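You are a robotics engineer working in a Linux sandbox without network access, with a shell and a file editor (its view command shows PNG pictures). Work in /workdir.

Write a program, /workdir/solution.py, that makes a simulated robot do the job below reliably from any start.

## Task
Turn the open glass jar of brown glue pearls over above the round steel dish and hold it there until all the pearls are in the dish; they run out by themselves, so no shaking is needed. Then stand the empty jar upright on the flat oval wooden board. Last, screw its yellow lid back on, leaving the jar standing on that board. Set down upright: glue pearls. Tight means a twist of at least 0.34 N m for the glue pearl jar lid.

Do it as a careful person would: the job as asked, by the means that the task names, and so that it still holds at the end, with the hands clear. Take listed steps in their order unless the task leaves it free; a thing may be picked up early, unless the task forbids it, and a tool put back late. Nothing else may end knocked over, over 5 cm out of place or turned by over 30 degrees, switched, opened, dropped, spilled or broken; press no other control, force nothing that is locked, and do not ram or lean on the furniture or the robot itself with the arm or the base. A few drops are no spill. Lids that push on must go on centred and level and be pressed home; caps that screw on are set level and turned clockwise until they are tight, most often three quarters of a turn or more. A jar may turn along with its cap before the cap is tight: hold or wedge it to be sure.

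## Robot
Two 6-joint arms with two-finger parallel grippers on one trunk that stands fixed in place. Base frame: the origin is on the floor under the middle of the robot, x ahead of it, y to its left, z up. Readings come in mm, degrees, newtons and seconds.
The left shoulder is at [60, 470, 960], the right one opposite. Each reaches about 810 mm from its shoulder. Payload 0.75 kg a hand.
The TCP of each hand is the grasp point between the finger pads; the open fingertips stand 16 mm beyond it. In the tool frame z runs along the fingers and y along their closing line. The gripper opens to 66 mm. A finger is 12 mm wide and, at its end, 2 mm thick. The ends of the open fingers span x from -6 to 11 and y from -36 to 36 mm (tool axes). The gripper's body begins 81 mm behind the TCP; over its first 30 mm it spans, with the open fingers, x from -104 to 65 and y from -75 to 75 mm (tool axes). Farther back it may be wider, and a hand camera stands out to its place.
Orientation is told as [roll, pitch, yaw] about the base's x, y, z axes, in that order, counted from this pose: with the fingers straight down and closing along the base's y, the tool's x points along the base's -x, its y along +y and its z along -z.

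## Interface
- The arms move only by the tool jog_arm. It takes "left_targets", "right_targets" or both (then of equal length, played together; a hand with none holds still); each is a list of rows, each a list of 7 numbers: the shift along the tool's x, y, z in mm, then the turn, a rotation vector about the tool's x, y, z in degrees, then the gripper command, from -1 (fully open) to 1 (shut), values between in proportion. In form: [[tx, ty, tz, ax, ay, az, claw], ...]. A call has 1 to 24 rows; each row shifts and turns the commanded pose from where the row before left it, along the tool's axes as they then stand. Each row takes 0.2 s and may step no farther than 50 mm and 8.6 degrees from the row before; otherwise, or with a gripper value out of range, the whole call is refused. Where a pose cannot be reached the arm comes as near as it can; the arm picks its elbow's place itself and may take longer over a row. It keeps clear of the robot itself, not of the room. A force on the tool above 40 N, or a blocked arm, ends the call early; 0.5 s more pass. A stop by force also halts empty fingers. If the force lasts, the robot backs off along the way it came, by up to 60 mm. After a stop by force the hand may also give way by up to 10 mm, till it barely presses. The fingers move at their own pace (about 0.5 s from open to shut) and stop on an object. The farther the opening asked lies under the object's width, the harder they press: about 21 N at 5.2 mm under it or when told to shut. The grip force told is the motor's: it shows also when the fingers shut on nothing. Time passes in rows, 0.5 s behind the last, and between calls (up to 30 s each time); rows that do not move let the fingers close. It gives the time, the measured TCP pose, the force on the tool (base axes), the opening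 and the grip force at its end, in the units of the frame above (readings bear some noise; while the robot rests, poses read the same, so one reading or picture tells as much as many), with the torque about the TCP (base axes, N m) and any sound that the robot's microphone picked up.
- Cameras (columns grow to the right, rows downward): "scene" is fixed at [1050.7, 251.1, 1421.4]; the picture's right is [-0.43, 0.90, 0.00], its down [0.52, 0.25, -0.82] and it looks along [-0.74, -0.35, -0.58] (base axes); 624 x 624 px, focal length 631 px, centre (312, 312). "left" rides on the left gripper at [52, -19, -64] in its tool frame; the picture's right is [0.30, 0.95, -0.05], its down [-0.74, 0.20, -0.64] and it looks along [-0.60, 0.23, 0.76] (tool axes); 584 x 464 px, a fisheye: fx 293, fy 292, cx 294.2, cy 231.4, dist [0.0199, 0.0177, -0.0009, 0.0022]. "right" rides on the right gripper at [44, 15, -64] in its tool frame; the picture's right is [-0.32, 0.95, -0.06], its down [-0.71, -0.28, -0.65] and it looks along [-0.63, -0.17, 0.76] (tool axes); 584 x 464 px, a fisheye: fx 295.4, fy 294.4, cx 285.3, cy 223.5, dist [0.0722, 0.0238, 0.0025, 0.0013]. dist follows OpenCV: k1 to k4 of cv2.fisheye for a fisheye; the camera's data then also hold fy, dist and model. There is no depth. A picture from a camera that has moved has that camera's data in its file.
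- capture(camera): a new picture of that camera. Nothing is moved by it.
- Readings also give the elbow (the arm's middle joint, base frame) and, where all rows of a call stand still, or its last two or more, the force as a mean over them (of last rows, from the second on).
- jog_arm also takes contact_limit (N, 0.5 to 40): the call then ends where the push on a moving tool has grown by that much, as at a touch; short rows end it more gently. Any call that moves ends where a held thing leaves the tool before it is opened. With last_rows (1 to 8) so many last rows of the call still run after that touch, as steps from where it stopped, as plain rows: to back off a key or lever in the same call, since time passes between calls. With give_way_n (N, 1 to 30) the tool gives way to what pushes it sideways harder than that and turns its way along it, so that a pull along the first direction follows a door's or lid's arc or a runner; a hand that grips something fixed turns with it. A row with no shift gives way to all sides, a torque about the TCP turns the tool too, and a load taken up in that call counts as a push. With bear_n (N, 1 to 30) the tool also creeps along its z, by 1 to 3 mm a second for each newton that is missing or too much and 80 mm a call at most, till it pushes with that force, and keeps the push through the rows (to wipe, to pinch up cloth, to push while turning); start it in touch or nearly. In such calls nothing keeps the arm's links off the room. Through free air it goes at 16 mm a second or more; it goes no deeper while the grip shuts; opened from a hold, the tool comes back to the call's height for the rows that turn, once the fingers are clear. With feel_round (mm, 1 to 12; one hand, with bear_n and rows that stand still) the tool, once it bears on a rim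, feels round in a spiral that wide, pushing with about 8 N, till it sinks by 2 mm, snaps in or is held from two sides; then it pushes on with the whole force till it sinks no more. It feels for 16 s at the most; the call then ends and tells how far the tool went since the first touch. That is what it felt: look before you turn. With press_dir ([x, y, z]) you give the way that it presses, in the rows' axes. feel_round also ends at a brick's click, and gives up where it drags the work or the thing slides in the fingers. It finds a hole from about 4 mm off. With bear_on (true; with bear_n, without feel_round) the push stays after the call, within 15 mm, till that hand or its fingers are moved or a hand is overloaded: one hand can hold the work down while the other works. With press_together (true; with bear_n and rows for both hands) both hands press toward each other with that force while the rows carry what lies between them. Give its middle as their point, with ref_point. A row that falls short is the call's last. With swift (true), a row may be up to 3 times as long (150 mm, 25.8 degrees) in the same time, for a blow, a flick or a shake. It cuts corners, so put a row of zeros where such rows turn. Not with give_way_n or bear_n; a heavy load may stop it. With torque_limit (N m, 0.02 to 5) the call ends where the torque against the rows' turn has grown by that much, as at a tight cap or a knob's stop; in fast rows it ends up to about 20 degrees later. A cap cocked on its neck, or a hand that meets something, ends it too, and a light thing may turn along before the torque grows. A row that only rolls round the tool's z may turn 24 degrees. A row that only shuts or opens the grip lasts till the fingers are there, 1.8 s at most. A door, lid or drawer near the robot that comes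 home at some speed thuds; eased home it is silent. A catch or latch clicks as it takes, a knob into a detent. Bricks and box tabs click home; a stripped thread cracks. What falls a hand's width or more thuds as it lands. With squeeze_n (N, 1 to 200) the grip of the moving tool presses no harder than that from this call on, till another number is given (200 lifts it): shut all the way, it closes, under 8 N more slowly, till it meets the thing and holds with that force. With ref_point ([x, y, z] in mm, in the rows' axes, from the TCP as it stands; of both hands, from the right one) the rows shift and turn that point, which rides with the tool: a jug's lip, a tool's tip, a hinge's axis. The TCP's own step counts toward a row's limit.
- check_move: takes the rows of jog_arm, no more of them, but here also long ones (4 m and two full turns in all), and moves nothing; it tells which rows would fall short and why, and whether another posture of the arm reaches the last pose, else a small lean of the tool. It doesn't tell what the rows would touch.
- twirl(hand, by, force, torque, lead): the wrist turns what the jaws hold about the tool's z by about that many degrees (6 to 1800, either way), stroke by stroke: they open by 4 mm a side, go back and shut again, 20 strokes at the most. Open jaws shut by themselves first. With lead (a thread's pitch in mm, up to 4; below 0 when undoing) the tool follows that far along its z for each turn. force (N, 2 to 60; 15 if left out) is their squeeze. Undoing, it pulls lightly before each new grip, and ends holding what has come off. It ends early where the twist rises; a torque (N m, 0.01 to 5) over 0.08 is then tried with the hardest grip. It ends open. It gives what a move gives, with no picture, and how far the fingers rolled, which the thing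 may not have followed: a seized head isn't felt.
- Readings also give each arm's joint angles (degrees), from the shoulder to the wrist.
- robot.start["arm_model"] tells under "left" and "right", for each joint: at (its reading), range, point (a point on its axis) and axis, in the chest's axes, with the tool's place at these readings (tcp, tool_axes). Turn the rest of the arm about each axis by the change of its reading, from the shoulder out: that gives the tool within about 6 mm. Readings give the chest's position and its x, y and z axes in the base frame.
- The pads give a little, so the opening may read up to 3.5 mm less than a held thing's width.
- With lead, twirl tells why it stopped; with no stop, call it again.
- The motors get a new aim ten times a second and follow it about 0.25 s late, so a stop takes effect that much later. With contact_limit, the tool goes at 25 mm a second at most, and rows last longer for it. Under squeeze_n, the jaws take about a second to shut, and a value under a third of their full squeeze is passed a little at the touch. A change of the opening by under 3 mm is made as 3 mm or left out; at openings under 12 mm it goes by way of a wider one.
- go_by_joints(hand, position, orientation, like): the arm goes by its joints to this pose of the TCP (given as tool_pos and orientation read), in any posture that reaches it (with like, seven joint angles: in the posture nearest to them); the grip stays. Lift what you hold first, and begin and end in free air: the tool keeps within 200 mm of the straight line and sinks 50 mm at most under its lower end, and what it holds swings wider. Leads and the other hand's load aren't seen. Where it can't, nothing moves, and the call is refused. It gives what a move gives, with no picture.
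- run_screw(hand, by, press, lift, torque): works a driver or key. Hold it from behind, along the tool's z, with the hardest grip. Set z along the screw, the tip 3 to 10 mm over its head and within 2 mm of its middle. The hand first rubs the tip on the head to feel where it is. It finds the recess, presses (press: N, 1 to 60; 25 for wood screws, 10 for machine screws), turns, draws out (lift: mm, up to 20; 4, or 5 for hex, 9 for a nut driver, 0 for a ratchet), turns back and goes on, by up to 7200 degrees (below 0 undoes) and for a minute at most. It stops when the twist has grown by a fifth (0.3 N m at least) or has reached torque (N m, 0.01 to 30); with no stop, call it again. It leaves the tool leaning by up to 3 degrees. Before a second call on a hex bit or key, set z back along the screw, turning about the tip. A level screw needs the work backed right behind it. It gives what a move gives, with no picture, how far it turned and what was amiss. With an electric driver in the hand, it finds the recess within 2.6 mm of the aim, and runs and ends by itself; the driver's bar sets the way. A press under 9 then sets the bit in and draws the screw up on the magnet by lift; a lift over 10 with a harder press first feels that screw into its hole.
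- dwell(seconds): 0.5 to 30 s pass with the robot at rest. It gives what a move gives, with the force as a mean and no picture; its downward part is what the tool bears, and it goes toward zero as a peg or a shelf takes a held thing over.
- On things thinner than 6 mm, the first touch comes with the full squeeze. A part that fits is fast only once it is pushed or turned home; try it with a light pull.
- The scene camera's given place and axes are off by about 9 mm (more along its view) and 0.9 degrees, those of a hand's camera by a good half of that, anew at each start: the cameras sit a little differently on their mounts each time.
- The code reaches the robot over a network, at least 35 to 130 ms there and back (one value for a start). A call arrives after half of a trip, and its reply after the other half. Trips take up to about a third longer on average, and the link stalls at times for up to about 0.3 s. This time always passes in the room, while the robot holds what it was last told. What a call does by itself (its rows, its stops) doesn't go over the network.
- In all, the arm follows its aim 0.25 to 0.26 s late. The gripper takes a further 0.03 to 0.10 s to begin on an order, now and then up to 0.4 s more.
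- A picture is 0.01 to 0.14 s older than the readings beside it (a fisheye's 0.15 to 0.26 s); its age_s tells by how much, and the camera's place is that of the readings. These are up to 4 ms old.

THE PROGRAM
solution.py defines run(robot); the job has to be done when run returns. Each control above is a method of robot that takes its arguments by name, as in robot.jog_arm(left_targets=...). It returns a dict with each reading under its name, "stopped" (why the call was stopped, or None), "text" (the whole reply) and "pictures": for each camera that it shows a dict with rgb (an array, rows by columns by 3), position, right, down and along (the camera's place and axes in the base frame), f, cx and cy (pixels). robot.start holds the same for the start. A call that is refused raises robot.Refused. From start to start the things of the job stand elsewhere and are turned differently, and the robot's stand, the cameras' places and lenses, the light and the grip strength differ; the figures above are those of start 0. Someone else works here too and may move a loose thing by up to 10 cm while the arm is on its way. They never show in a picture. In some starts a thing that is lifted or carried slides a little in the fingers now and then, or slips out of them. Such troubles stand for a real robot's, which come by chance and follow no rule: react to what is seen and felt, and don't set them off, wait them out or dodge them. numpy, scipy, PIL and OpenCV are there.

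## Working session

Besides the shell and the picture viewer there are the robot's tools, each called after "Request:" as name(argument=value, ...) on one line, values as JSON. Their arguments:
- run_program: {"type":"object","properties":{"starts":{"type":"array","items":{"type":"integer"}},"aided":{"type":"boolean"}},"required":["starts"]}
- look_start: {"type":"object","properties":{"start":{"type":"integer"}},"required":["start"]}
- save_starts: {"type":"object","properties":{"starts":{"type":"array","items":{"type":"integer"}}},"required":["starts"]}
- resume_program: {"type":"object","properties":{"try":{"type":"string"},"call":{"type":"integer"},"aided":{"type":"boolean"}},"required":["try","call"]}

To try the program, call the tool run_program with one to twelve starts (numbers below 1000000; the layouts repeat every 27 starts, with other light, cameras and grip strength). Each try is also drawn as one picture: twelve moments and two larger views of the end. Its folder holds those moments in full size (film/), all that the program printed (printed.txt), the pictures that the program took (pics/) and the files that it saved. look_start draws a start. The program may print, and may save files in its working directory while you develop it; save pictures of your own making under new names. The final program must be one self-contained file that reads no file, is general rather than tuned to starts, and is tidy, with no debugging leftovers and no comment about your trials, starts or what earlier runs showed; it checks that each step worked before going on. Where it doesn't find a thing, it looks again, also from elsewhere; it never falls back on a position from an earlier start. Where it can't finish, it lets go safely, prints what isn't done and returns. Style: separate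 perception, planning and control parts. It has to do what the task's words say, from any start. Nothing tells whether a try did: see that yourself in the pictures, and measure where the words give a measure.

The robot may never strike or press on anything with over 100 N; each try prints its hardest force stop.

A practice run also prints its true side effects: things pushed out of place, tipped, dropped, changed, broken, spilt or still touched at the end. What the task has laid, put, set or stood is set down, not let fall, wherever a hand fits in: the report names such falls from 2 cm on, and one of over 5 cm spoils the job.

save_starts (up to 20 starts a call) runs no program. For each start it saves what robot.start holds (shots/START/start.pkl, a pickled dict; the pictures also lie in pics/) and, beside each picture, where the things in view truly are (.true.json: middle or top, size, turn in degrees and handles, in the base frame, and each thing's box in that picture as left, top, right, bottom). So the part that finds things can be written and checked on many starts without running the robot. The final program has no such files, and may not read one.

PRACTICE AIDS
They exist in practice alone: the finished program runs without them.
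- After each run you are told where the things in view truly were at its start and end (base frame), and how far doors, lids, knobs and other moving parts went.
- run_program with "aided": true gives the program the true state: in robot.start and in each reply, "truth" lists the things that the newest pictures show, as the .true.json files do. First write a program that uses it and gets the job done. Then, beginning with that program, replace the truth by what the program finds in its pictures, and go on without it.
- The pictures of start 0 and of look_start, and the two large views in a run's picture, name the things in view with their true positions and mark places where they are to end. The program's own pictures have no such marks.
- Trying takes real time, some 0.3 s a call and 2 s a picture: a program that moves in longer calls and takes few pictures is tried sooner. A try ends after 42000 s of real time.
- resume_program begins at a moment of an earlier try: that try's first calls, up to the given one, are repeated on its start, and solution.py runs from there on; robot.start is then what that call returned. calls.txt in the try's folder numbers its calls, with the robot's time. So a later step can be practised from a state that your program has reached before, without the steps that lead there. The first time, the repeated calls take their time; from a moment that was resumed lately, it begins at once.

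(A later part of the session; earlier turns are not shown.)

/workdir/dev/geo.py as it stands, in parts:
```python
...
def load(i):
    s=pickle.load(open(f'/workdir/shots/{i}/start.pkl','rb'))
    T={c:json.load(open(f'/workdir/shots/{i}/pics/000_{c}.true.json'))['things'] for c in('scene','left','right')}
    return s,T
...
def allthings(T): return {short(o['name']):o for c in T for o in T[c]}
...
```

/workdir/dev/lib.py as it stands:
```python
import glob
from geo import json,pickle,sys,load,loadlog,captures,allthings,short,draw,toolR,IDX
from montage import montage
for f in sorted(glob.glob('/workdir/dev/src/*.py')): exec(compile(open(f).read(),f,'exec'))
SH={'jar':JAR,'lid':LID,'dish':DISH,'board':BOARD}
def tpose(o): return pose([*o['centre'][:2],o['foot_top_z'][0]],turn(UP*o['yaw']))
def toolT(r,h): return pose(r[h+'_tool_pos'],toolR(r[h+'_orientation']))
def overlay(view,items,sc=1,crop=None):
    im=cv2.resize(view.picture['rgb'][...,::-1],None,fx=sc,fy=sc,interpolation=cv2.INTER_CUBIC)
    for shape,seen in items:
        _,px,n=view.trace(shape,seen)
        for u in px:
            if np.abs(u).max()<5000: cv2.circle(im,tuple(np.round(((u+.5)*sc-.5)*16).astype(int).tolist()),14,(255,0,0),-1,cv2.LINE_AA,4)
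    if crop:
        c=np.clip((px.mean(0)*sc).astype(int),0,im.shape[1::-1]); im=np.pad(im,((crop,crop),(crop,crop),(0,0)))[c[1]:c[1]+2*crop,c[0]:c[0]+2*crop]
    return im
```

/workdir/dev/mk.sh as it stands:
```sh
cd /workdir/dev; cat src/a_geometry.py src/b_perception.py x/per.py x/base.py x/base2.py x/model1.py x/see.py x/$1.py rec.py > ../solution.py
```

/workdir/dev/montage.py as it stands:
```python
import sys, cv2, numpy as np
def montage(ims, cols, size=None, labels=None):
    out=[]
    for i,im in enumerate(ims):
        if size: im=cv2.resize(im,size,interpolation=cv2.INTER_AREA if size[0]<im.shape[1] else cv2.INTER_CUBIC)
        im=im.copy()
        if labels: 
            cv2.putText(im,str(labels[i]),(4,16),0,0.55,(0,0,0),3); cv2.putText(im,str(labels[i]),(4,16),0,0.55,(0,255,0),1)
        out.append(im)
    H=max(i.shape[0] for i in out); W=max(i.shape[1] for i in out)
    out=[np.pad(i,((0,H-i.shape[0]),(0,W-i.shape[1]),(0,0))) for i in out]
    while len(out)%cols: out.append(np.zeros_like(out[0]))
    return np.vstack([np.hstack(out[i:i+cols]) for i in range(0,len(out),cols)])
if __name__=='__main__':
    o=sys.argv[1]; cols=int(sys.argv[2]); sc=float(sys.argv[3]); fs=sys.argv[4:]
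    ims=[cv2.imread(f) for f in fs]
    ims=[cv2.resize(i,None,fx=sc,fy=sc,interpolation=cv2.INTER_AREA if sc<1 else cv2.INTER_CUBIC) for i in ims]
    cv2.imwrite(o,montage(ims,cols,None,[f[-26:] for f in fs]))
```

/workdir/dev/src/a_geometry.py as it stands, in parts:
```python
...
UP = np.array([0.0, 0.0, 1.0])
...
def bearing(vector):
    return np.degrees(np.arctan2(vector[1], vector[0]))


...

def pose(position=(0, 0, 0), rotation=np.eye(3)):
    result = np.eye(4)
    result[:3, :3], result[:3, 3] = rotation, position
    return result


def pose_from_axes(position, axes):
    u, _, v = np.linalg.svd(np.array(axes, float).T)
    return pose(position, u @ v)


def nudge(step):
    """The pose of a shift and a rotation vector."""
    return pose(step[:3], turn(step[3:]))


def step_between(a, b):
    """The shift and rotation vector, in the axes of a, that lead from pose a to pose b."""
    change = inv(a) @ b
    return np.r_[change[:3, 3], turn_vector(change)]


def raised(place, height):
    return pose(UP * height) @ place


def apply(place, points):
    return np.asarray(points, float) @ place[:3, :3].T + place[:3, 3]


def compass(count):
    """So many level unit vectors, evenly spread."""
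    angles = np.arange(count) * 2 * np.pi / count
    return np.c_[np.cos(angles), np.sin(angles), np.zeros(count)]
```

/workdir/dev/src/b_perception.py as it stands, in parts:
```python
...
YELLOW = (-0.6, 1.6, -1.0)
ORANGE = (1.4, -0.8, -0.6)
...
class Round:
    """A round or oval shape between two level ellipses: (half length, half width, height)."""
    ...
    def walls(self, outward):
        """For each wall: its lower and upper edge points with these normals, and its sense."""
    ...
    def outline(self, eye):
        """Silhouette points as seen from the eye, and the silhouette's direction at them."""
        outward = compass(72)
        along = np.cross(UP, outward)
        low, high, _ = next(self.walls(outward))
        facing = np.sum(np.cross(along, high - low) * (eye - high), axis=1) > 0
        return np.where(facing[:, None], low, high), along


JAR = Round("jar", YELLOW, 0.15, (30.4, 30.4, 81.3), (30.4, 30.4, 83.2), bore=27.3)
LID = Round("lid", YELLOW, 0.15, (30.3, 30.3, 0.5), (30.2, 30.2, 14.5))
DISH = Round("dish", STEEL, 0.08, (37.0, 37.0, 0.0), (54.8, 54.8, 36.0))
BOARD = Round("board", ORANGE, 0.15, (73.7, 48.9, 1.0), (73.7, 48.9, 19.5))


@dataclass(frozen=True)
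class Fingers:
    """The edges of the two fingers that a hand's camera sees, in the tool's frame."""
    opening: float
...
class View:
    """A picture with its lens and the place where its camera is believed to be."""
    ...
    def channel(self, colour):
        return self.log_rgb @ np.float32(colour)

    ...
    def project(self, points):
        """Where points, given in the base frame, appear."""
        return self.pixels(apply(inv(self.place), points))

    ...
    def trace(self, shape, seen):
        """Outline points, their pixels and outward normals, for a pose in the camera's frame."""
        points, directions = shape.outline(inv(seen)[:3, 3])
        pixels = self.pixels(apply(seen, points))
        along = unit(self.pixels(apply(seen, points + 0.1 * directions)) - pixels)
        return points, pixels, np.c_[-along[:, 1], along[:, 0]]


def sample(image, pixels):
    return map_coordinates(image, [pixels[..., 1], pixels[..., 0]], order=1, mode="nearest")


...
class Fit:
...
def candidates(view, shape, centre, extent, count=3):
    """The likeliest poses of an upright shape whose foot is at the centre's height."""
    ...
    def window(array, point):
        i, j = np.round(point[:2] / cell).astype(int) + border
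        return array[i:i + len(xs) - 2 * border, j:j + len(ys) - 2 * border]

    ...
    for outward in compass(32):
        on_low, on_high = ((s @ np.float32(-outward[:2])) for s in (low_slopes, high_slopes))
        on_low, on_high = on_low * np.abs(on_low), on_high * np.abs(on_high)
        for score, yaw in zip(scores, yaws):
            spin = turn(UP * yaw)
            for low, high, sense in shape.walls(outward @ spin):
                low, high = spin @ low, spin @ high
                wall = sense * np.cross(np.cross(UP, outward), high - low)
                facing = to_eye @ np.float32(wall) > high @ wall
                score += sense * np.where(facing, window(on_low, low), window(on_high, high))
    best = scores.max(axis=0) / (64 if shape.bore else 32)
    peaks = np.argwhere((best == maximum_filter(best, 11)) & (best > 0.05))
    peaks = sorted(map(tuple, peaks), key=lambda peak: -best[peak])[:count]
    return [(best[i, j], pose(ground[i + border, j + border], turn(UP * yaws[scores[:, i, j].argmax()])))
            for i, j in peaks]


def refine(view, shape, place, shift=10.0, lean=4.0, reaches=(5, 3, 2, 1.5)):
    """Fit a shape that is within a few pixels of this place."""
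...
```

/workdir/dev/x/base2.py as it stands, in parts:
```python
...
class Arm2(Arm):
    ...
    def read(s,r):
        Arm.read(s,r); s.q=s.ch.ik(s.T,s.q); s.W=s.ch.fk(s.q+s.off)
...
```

View /workdir/tmp/m.jpg

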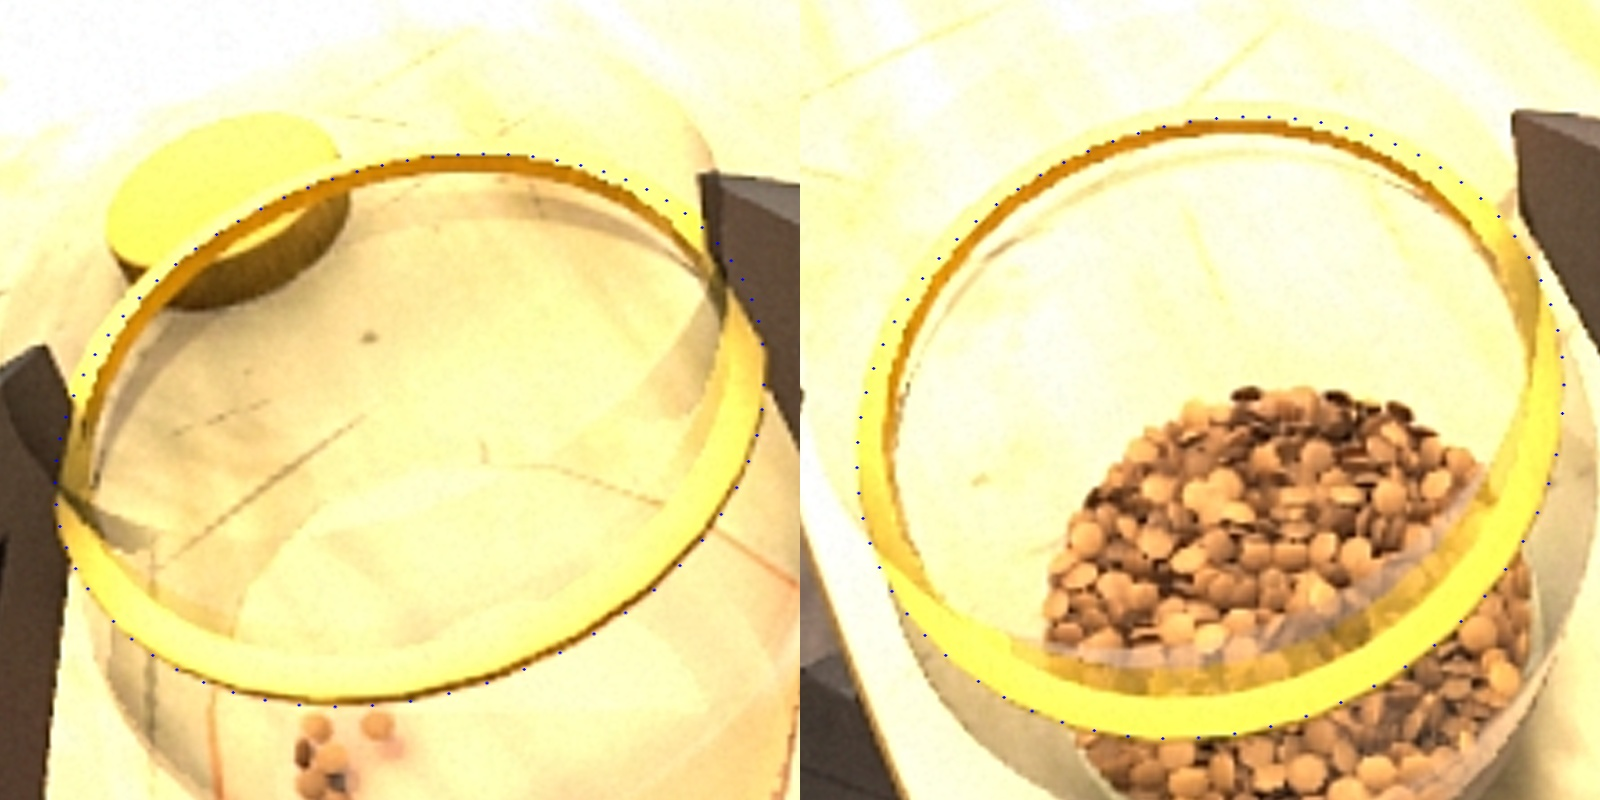

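```bash
cd /workdir/dev && cp -r src src_old && python3 - <<'E'
s=open('src/a_geometry.py').read()
s=s.replace('''def pose(position=(0, 0, 0), rotation=np.eye(3)):
    result = np.eye(4)
    result[:3, :3], result[:3, 3] = rotation, position
    return result
''','''def pose(position=(0, 0, 0), rotation=np.eye(3)):
    count = np.broadcast_shapes(np.shape(position)[:-1], np.shape(rotation)[:-2])
    result = np.tile(np.eye(4), (*count, 1, 1))
    result[..., :3, :3], result[..., :3, 3] = rotation, position
    return result


def spin(axis, degrees):
    """The poses that are turned by these angles about the axis "x", "y" or "z"."""
    i, j = {"x": (1, 2), "y": (2, 0), "z": (0, 1)}[axis]
    cos, sin = np.cos(np.radians(degrees)), np.sin(np.radians(degrees))
    result = np.tile(np.eye(4), (*np.shape(degrees), 1, 1))
    result[..., i, i], result[..., i, j], result[..., j, i], result[..., j, j] = cos, -sin, sin, cos
    return result
''')
s=s.replace('''    return np.degrees(np.arctan2(vector[1], vector[0]))
''','''    return np.degrees(np.arctan2(vector[..., 1], vector[..., 0]))


def tilt(place):
    return np.degrees(np.arccos(np.clip(place[..., 2, 2], -1, 1)))
''')
s=s.replace('''    return pose(UP * height) @ place
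''','''    return pose(np.multiply.outer(height, UP)) @ place


def distance(a, b):
    return norm((a - b)[..., :3, 3], axis=-1)


def line(a, b, stride=20.0, twist=6.0):
    """Evenly spaced poses that lead from pose a to pose b."""
    step = step_between(a, b)
    count = int(np.ceil(max(norm(step[:3]) / stride, norm(step[3:]) / twist, 1)))
    return np.array([a @ nudge(step * k / count) for k in range(1, count + 1)])
''')
s=s.replace('''    return np.asarray(points, float) @ place[:3, :3].T + place[:3, 3]
''','''    shift = place[..., :3, 3] if np.ndim(points) == 1 else place[..., None, :3, 3]
    return np.asarray(points, float) @ np.swapaxes(place[..., :3, :3], -1, -2) + shift
''')
open('src/a_geometry.py','w').write(s)

s=open('src/b_perception.py').read()
a=s.index('        outward = compass(72)'); b=s.index('JAR = Round')
s=s[:a]+'''        outward = compass(72)
        points, directions = [], []
        for low, high, sense in self.walls(outward):
            along = sense * np.cross(UP, outward)
            facing = np.sum(np.cross(along, high - low) * (eye - high), axis=1) > 0
            along[~facing] *= -1
            for edge, end_shows, way in ((low, eye[2] < self.low[2], along),
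                                         (high, eye[2] > self.high[2], -along)):
                # The flat face of a ring washes out in bright light; its walls don't.
                usable = (facing != end_shows) & (facing | (not self.bore))
                points.append(edge[usable])
                directions.append(way[usable])
        return np.vstack(points), np.vstack(directions)


'''+s[b:]
s=s.replace('''DISH = Round''','''CAPPED = Round("jar", YELLOW, 0.15, (30.4, 30.4, 81.3), (30.2, 30.2, 102.5))
DISH = Round''')
s=s.replace('''                facing = to_eye @ np.float32(wall) > high @ wall
                score += sense * np.where(facing, window(on_low, low), window(on_high, high))
''','''                at_low = (to_eye @ np.float32(wall) > high @ wall) == (to_eye[0, 0, 2] > low[2])
                score += sense * np.where(at_low, window(on_low, low), window(on_high, high))
''')
s+='''

def filling(view, shape, seen):
    """The share of a shape's face that has more of its colour than the surroundings have."""
    image = view.channel(shape.colour)
    rim = next(shape.walls(compass(36)))[1]

    def colours(scale):
        pixels = view.pixels(apply(seen, rim * [scale, scale, 1]))
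        return sample(image, pixels)

    if shape.bore:
        band = np.max([colours(scale) for scale in (0.85, 0.9, 0.95)], axis=0)
        return np.mean(band > np.median([colours(0.3), colours(0.6)]) + 0.5 * shape.contrast)
    _, pixels, normals = view.trace(shape, seen)
    around = np.median(sample(image, pixels + 5 * normals))
    return np.mean([colours(scale) > around + 0.3 * shape.contrast for scale in (0.3, 0.6, 0.85)])
'''
open('src/b_perception.py','w').write(s)
E
cat > t16.py <<'E'
from lib import *
import time
from multiprocessing import Pool
def one(i):
    s,T=load(i); A=allthings(T); out=[]
    for cam in('scene','left','right'):
        v=View(s['pictures'][cam])
        for n,sh in SH.items():
            C=[c for dz in((0,) if cam=='scene' else(-20,0,20)) for c in candidates(v,sh,(480,0,800+dz),(330,520),3)]
            for sc,pl in C:
                f=refine(v,sh,pl,lean=1 if cam=='scene' else 3); W=v.place@f.seen
                near=min(A,key=lambda k:norm(W[:2,3]-A[k]['centre'][:2])); d=norm(W[:2,3]-A[near]['centre'][:2])
                out.append((i,cam,n,near if d<70 else '-',sc,f.support,filling(v,sh,f.seen),W[:3,3],tilt(W),norm(f.seen[:3,3])))
    return out
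if __name__=='__main__':
    t0=time.time(); R=sum(Pool(2).map(one,range(40)),[]); pickle.dump(R,open('../tmp/det.pkl','wb')); print(time.time()-t0)
E
export OMP_NUM_THREADS=1 OPENBLAS_NUM_THREADS=1; python3 t16.py; cat > t17.py <<'E'
from lib import *
R=pickle.load(open('../tmp/det.pkl','rb'))
for n in SH:
  for cams in(('scene',),('left','right')):
    S=[r for r in R if r[2]==n and r[1] in cams]; q=lambda r:r[5]*r[6]
    best=sorted((max([r for r in S if r[0]==i and r[3]==n] or [(i,0,0,0,0,0,0)],key=q) for i in range(40)),key=q)
    f=lambda r:f'{r[0]}{str(r[1])[0]}:{r[3]} {r[4]:.2f}/{r[5]:.2f}/{r[6]:.2f}'
    print(n,cams[0],'TRUE ',*[f(best[k])+',' for k in(0,1,2,3,5,8,20)]); print('      FALSE',*[f(r)+',' for r in sorted([r for r in S if r[3]!=n],key=q)[::-1][:7]])
E
python3 t17.py
```

```text
86.69799709320068
jar scene TRUE  36s:jar 0.21/0.60/0.61, 28s:jar 0.36/0.89/0.44, 10s:jar 0.23/0.81/0.97, 39s:jar 0.43/0.85/1.00, 22s:jar 0.49/0.93/1.00, 19s:jar 0.44/0.96/1.00, 27s:jar 0.46/0.99/1.00,
      FALSE 21s:- 0.09/0.42/0.83, 16s:- 0.13/0.36/0.83, 22s:lid 0.21/0.50/0.53, 14s:lid 0.12/0.47/0.56, 26s:lid 0.19/0.47/0.53, 1s:lid 0.24/0.49/0.50, 12s:lid 0.19/0.47/0.47,
jar left TRUE  230:0 0.00/0.00/0.00, 6r:jar 0.14/0.26/0.31, 2r:jar 0.19/0.49/0.50, 35r:jar 0.28/0.54/0.56, 36l:jar 0.25/0.52/0.78, 17r:jar 0.32/0.82/0.81, 29r:jar 0.18/1.00/0.97,
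      FALSE 27l:- 0.09/0.40/0.92, 22l:wax 0.07/0.38/0.86, 1r:lid 0.21/0.54/0.56, 3l:- 0.09/0.30/1.00, 22l:lid 0.15/0.52/0.56, 7l:- 0.09/0.44/0.64, 26l:lid 0.17/0.49/0.58,
lid scene TRUE  200:0 0.00/0.00/0.00, 32s:lid 0.35/0.75/0.84, 10s:lid 0.39/0.81/1.00, 14s:lid 0.26/0.88/1.00, 27s:lid 0.51/0.97/1.00, 6s:lid 0.71/0.99/1.00, 11s:lid 0.57/1.00/1.00,
      FALSE 20s:- 0.55/1.00/1.00, 19s:jar 0.45/0.94/1.00, 6s:jar 0.37/0.90/1.00, 35s:jar 0.34/0.89/1.00, 4s:jar 0.30/0.85/0.98, 39s:jar 0.31/0.82/1.00, 8s:jar 0.38/0.82/1.00,
lid left TRUE  200:0 0.00/0.00/0.00, 26l:lid 0.24/0.46/0.06, 15l:lid 0.20/0.39/0.36, 1l:lid 0.24/0.60/0.30, 14l:lid 0.26/0.58/0.99, 29l:lid 0.31/0.74/1.00, 5l:lid 0.52/1.00/1.00,
      FALSE 20l:- 0.33/1.00/1.00, 20l:- 0.48/1.00/1.00, 20l:- 0.57/1.00/1.00, 19l:jar 0.55/1.00/1.00, 19l:jar 0.55/1.00/1.00, 19l:jar 0.49/1.00/1.00, 20r:- 0.36/0.99/1.00,
dish scene TRUE  25s:dish 0.26/0.43/1.00, 14s:dish 0.40/0.49/1.00, 16s:dish 0.28/0.58/1.00, 5s:dish 0.31/0.61/1.00, 21s:dish 0.28/0.62/1.00, 0s:dish 0.45/0.65/1.00, 38s:dish 0.57/0.97/1.00,
      FALSE 31s:- 0.29/0.67/1.00, 28s:board 0.30/0.56/1.00, 18s:- 0.20/0.57/0.97, 21s:- 0.34/0.78/0.69, 36s:- 0.29/0.54/0.97, 3s:- 0.22/0.43/1.00, 16s:- 0.32/0.79/0.53,
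dish left TRUE  230:0 0.00/0.00/0.00, 19r:dish 0.31/0.47/0.97, 4r:dish 0.32/0.54/1.00, 33r:dish 0.32/0.58/1.00, 38r:dish 0.36/0.62/1.00, 32r:dish 0.46/0.71/1.00, 20r:dish 0.56/0.88/1.00,
      FALSE 37l:- 0.20/0.93/1.00, 39l:- 0.21/0.89/1.00, 31l:- 0.41/0.86/1.00, 21l:- 0.20/0.85/1.00, 39l:- 0.17/0.83/1.00, 31l:- 0.37/0.83/1.00, 21r:- 0.24/0.76/1.00,
board scene TRUE  1s:board 0.22/0.32/0.15, 18s:board 0.39/0.85/0.09, 26s:board 0.29/0.71/0.27, 11s:board 0.38/0.88/0.30, 13s:board 0.34/0.89/0.44, 28s:board 0.33/0.82/0.84, 17s:board 0.61/0.99/1.00,
      FALSE 26s:jar 0.36/0.64/0.76, 14s:jar 0.25/0.46/0.86, 4s:- 0.26/0.57/0.64, 4s:jar 0.25/0.58/0.62, 23s:jar 0.27/0.46/0.70, 21s:wax 0.26/0.46/0.68, 0s:jar 0.29/0.60/0.51,
board left TRUE  18l:board 0.23/0.79/0.03, 13l:board 0.30/0.58/0.05, 14l:board 0.26/0.76/0.05, 15r:board 0.31/0.92/0.19, 0r:board 0.24/0.49/0.67, 23l:board 0.28/0.81/0.77, 22r:board 0.39/0.94/0.85,
      FALSE 18r:- 0.28/0.83/1.00, 18r:- 0.31/0.82/1.00, 8r:- 0.20/0.76/1.00, 3r:- 0.22/0.76/0.99, 10l:- 0.25/0.88/0.80, 33l:- 0.20/0.69/1.00, 34r:- 0.25/0.68/1.00,
```

```bash
cd /workdir/dev && cat > t18.py <<'E'
from lib import *
R=pickle.load(open('../tmp/det.pkl','rb')); ims=[];lab=[]
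for a in sys.argv[1:]:
    i,c,n,t=a.split(':'); r=max([r for r in R if r[0]==int(i) and r[1][0]==c and r[2]==n and (r[3]==n)==(t=='T')],key=lambda r:r[5]*r[6])
    v=View(load(int(i))[0]['pictures'][r[1]]); ims.append(overlay(v,[(SH[n],refine(v,SH[n],candidates(v,SH[n],r[7],(10,10),1)[0][1]).seen)],1.6,125)); lab.append(a)
cv2.imwrite('../tmp/m.jpg',montage(ims,6,None,lab))
E
python3 t18.py {1,18,26,11,13}:s:board:T 14:l:board:T {25,14,16,5}:s:dish:T {19,4}:r:dish:T {37,31}:l:dish:F {31,28}:s:dish:F {18,8}:r:board:F
```

```text
(no output)
```

View /workdir/tmp/m.jpg

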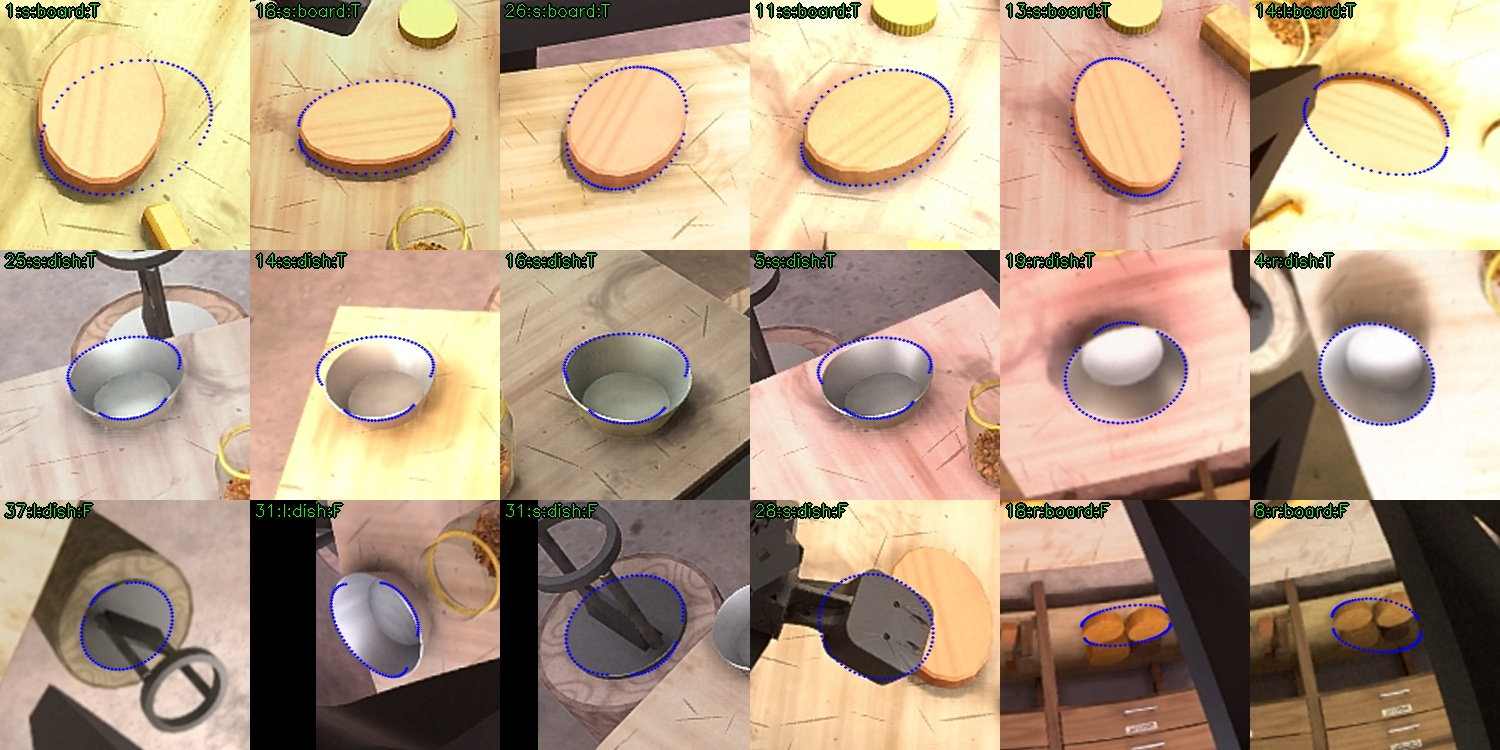

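```bash
cd /workdir/dev && cat > t19.py <<'E'
from lib import *
ims=[];ims2=[];ims3=[]
for i,c in((1,'scene'),(18,'scene'),(26,'scene'),(11,'scene'),(13,'scene'),(14,'left'),(18,'left')):
    s,T=load(i); A=allthings(T); v=View(s['pictures'][c]); b=A['board']['centre']
    G=np.stack([*np.meshgrid(b[0]+np.arange(-110,110.),b[1]+np.arange(-110,110.)),np.full((220,220),820)],-1); px=v.project(G).astype(np.float32)
    ims.append(cv2.remap(v.picture['rgb'][...,::-1],px[...,0],px[...,1],1))
    for L,col in((ims2,ORANGE),(ims3,(2,-2.2,-.2))):
        g=sample(v.channel(col),px); L.append(cv2.cvtColor(np.clip(90+(g-np.median(g))*500,0,255).astype(np.uint8),cv2.COLOR_GRAY2BGR))
    print(i,b,A['board']['yaw'],[(round(float(x[0]),2),x[1][:2,3]) for x in candidates(v,BOARD,(480,0,800),(330,520),4)])
cv2.imwrite('../tmp/m.jpg',montage(ims+ims2+ims3,7))
E
python3 t19.py
```

```text
1 [453.0, 75.0, 809.0] 111.0 [(0.34, array([458.,  86.])), (0.23, array([ 352., -140.])), (0.22, array([482.,  86.])), (0.22, array([ 340., -158.]))]
18 [378.0, 85.0, 803.0] -169.0 [(0.39, array([390.,  74.])), (0.2, array([ 440., -136.])), (0.2, array([422., 110.])), (0.2, array([ 478., -108.]))]
26 [348.0, 67.0, 811.0] 140.0 [(0.36, array([234., -60.])), (0.29, array([350.,  78.])), (0.23, array([438., 232.])), (0.21, array([266., -26.]))]
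11 [439.0, 74.0, 814.0] -109.0 [(0.38, array([454.,  64.])), (0.22, array([448., 256.])), (0.22, array([ 346., -288.])), (0.22, array([ 360., -284.]))]
13 [508.0, 71.0, 814.0] 113.0 [(0.34, array([504.,  82.])), (0.28, array([ 454., -300.])), (0.25, array([ 410., -288.])), (0.24, array([ 412., -236.]))]
14 [444.0, 90.0, 804.0] 86.0 [(0.33, array([438.,  84.])), (0.26, array([370.,   8.])), (0.25, array([314., -30.])), (0.24, array([402., -20.]))]
18 [378.0, 85.0, 803.0] -169.0 [(0.26, array([464., 252.])), (0.23, array([378.,  84.])), (0.18, array([458., 208.])), (0.17, array([ 444., -108.]))]
```

View /workdir/tmp/m.jpg

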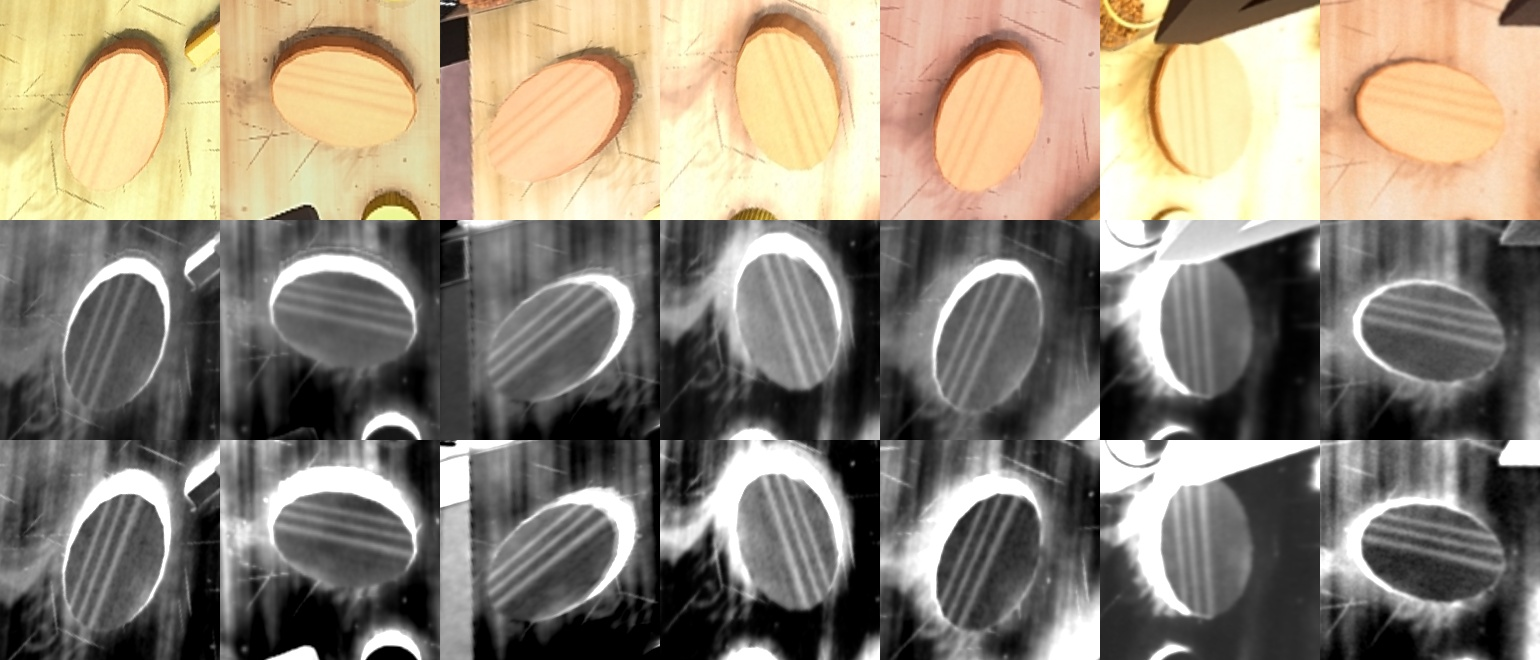

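```bash
cd /workdir/dev && ls -la . src x && cat src/a_geometry.py
```

```text
.:
total 132
drwxr-xr-x 5 agent agent 4096 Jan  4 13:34 .
drwxr-xr-x 8 agent agent 4096 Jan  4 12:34 ..
-rw-r--r-- 1 agent agent 3671 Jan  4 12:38 fing.py
-rw-r--r-- 1 agent agent 3150 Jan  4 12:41 geo.py
-rw-r--r-- 1 agent agent  637 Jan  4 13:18 lg.py
-rw-r--r-- 1 agent agent  960 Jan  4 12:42 lib.py
-rw-r--r-- 1 agent agent  142 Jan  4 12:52 mk.sh
-rw-r--r-- 1 agent agent 1022 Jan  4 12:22 montage.py
-rw-r--r-- 1 agent agent  546 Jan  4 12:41 pics.py
-rw-r--r-- 1 agent agent  556 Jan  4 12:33 rec.py
-rw-r--r-- 1 agent agent 4077 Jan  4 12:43 sfm.py
drwxr-xr-x 2 agent agent 4096 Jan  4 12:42 src
drwxr-xr-x 2 agent agent 4096 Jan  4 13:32 src_old
-rw-r--r-- 1 agent agent  915 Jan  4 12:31 t1.py
-rw-r--r-- 1 agent agent 1319 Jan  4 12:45 t10.py
-rw-r--r-- 1 agent agent  195 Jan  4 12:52 t11.py
-rw-r--r-- 1 agent agent  429 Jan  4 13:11 t12.py
-rw-r--r-- 1 agent agent 1024 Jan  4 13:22 t13.py
-rw-r--r-- 1 agent agent  814 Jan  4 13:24 t14.py
-rw-r--r-- 1 agent agent  660 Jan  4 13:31 t15.py
-rw-r--r-- 1 agent agent  856 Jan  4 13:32 t16.py
-rw-r--r-- 1 agent agent  547 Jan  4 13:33 t17.py
-rw-r--r-- 1 agent agent  454 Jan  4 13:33 t18.py
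-rw-r--r-- 1 agent agent  810 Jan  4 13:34 t19.py
-rw-r--r-- 1 agent agent  970 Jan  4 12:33 t2.py
-rw-r--r-- 1 agent agent  634 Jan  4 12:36 t3.py
-rw-r--r-- 1 agent agent  284 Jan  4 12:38 t4.py
-rw-r--r-- 1 agent agent  392 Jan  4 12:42 t5.py
-rw-r--r-- 1 agent agent  859 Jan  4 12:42 t6.py
-rw-r--r-- 1 agent agent  821 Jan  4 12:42 t7.py
-rw-r--r-- 1 agent agent  909 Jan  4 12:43 t8.py
-rw-r--r-- 1 agent agent  579 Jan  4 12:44 t9.py
drwxr-xr-x 2 agent agent 4096 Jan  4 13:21 x

src:
total 24
drwxr-xr-x 2 agent agent  4096 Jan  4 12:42 .
drwxr-xr-x 5 agent agent  4096 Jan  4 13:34 ..
-rw-r--r-- 1 agent agent  3449 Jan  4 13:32 a_geometry.py
-rw-r--r-- 1 agent agent 12064 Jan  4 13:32 b_perception.py

x:
total 80
drwxr-xr-x 2 agent agent 4096 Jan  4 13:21 .
drwxr-xr-x 5 agent agent 4096 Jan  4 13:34 ..
-rw-r--r-- 1 agent agent 4589 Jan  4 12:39 base.py
-rw-r--r-- 1 agent agent 1881 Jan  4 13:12 base2.py
-rw-r--r-- 1 agent agent 1274 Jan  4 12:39 e1.py
-rw-r--r-- 1 agent agent 1329 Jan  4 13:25 e10.py
-rw-r--r-- 1 agent agent  498 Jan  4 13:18 e11.py
-rw-r--r-- 1 agent agent  465 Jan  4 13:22 e12.py
-rw-r--r-- 1 agent agent  621 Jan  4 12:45 e2.py
-rw-r--r-- 1 agent agent 1612 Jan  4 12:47 e3.py
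-rw-r--r-- 1 agent agent 1678 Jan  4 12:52 e4.py
-rw-r--r-- 1 agent agent  539 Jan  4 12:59 e5.py
-rw-r--r-- 1 agent agent  616 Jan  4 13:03 e6.py
-rw-r--r-- 1 agent agent  599 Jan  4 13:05 e7.py
-rw-r--r-- 1 agent agent  519 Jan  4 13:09 e8.py
-rw-r--r-- 1 agent agent 1140 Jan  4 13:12 e9.py
-rw-r--r-- 1 agent agent 2058 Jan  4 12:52 model1.py
-rw-r--r-- 1 agent agent  313 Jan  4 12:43 per.py
-rw-r--r-- 1 agent agent  373 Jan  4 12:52 see.py
"""Empty a jar of glue pearls into a dish, stand it on a board and screw its lid on.

Lengths are in mm and angles in degrees. A pose is a 4 x 4 matrix. A thing's frame has its
origin in the middle of its foot, with z up.
"""
import itertools
from dataclasses import dataclass

import cv2
import numpy as np
from numpy.linalg import inv, norm
from scipy.ndimage import map_coordinates, maximum_filter
from scipy.spatial.transform import Rotation

# ======================================================================================
# Geometry
# ======================================================================================

UP = np.array([0.0, 0.0, 1.0])
FINGERS_DOWN = np.diag([-1.0, 1.0, -1.0])


def turn(vector):
    """The rotation matrix of a rotation vector."""
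    return cv2.Rodrigues(np.radians(np.asarray(vector, float)))[0]


def turn_vector(matrix):
    return Rotation.from_matrix(matrix[:3, :3]).as_rotvec(degrees=True)


def turn_onto(a, b):
    """The smallest rotation that takes direction a to direction b."""
    axis = np.cross(a, b)
    return turn(axis / max(norm(axis), 1e-12) * angle(a, b))


def angle(a, b):
    return np.degrees(np.arctan2(norm(np.cross(a, b)), np.dot(a, b)))


def bearing(vector):
    return np.degrees(np.arctan2(vector[..., 1], vector[..., 0]))


def tilt(place):
    return np.degrees(np.arccos(np.clip(place[..., 2, 2], -1, 1)))


def unit(vectors):
    return vectors / np.maximum(norm(vectors, axis=-1, keepdims=True), 1e-12)


def pose(position=(0, 0, 0), rotation=np.eye(3)):
    count = np.broadcast_shapes(np.shape(position)[:-1], np.shape(rotation)[:-2])
    result = np.tile(np.eye(4), (*count, 1, 1))
    result[..., :3, :3], result[..., :3, 3] = rotation, position
    return result


def spin(axis, degrees):
    """The poses that are turned by these angles about the axis "x", "y" or "z"."""
    i, j = {"x": (1, 2), "y": (2, 0), "z": (0, 1)}[axis]
    cos, sin = np.cos(np.radians(degrees)), np.sin(np.radians(degrees))
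    result = np.tile(np.eye(4), (*np.shape(degrees), 1, 1))
    result[..., i, i], result[..., i, j], result[..., j, i], result[..., j, j] = cos, -sin, sin, cos
    return result


def pose_from_axes(position, axes):
    u, _, v = np.linalg.svd(np.array(axes, float).T)
    return pose(position, u @ v)


def nudge(step):
    """The pose of a shift and a rotation vector."""
    return pose(step[:3], turn(step[3:]))


def step_between(a, b):
    """The shift and rotation vector, in the axes of a, that lead from pose a to pose b."""
    change = inv(a) @ b
    return np.r_[change[:3, 3], turn_vector(change)]


def raised(place, height):
    return pose(np.multiply.outer(height, UP)) @ place


def distance(a, b):
    return norm((a - b)[..., :3, 3], axis=-1)


def line(a, b, stride=20.0, twist=6.0):
    """Evenly spaced poses that lead from pose a to pose b."""
    step = step_between(a, b)
    count = int(np.ceil(max(norm(step[:3]) / stride, norm(step[3:]) / twist, 1)))
    return np.array([a @ nudge(step * k / count) for k in range(1, count + 1)])


def apply(place, points):
    shift = place[..., :3, 3] if np.ndim(points) == 1 else place[..., None, :3, 3]
    return np.asarray(points, float) @ np.swapaxes(place[..., :3, :3], -1, -2) + shift


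def compass(count):
    """So many level unit vectors, evenly spread."""
    angles = np.arange(count) * 2 * np.pi / count
    return np.c_[np.cos(angles), np.sin(angles), np.zeros(count)]
```

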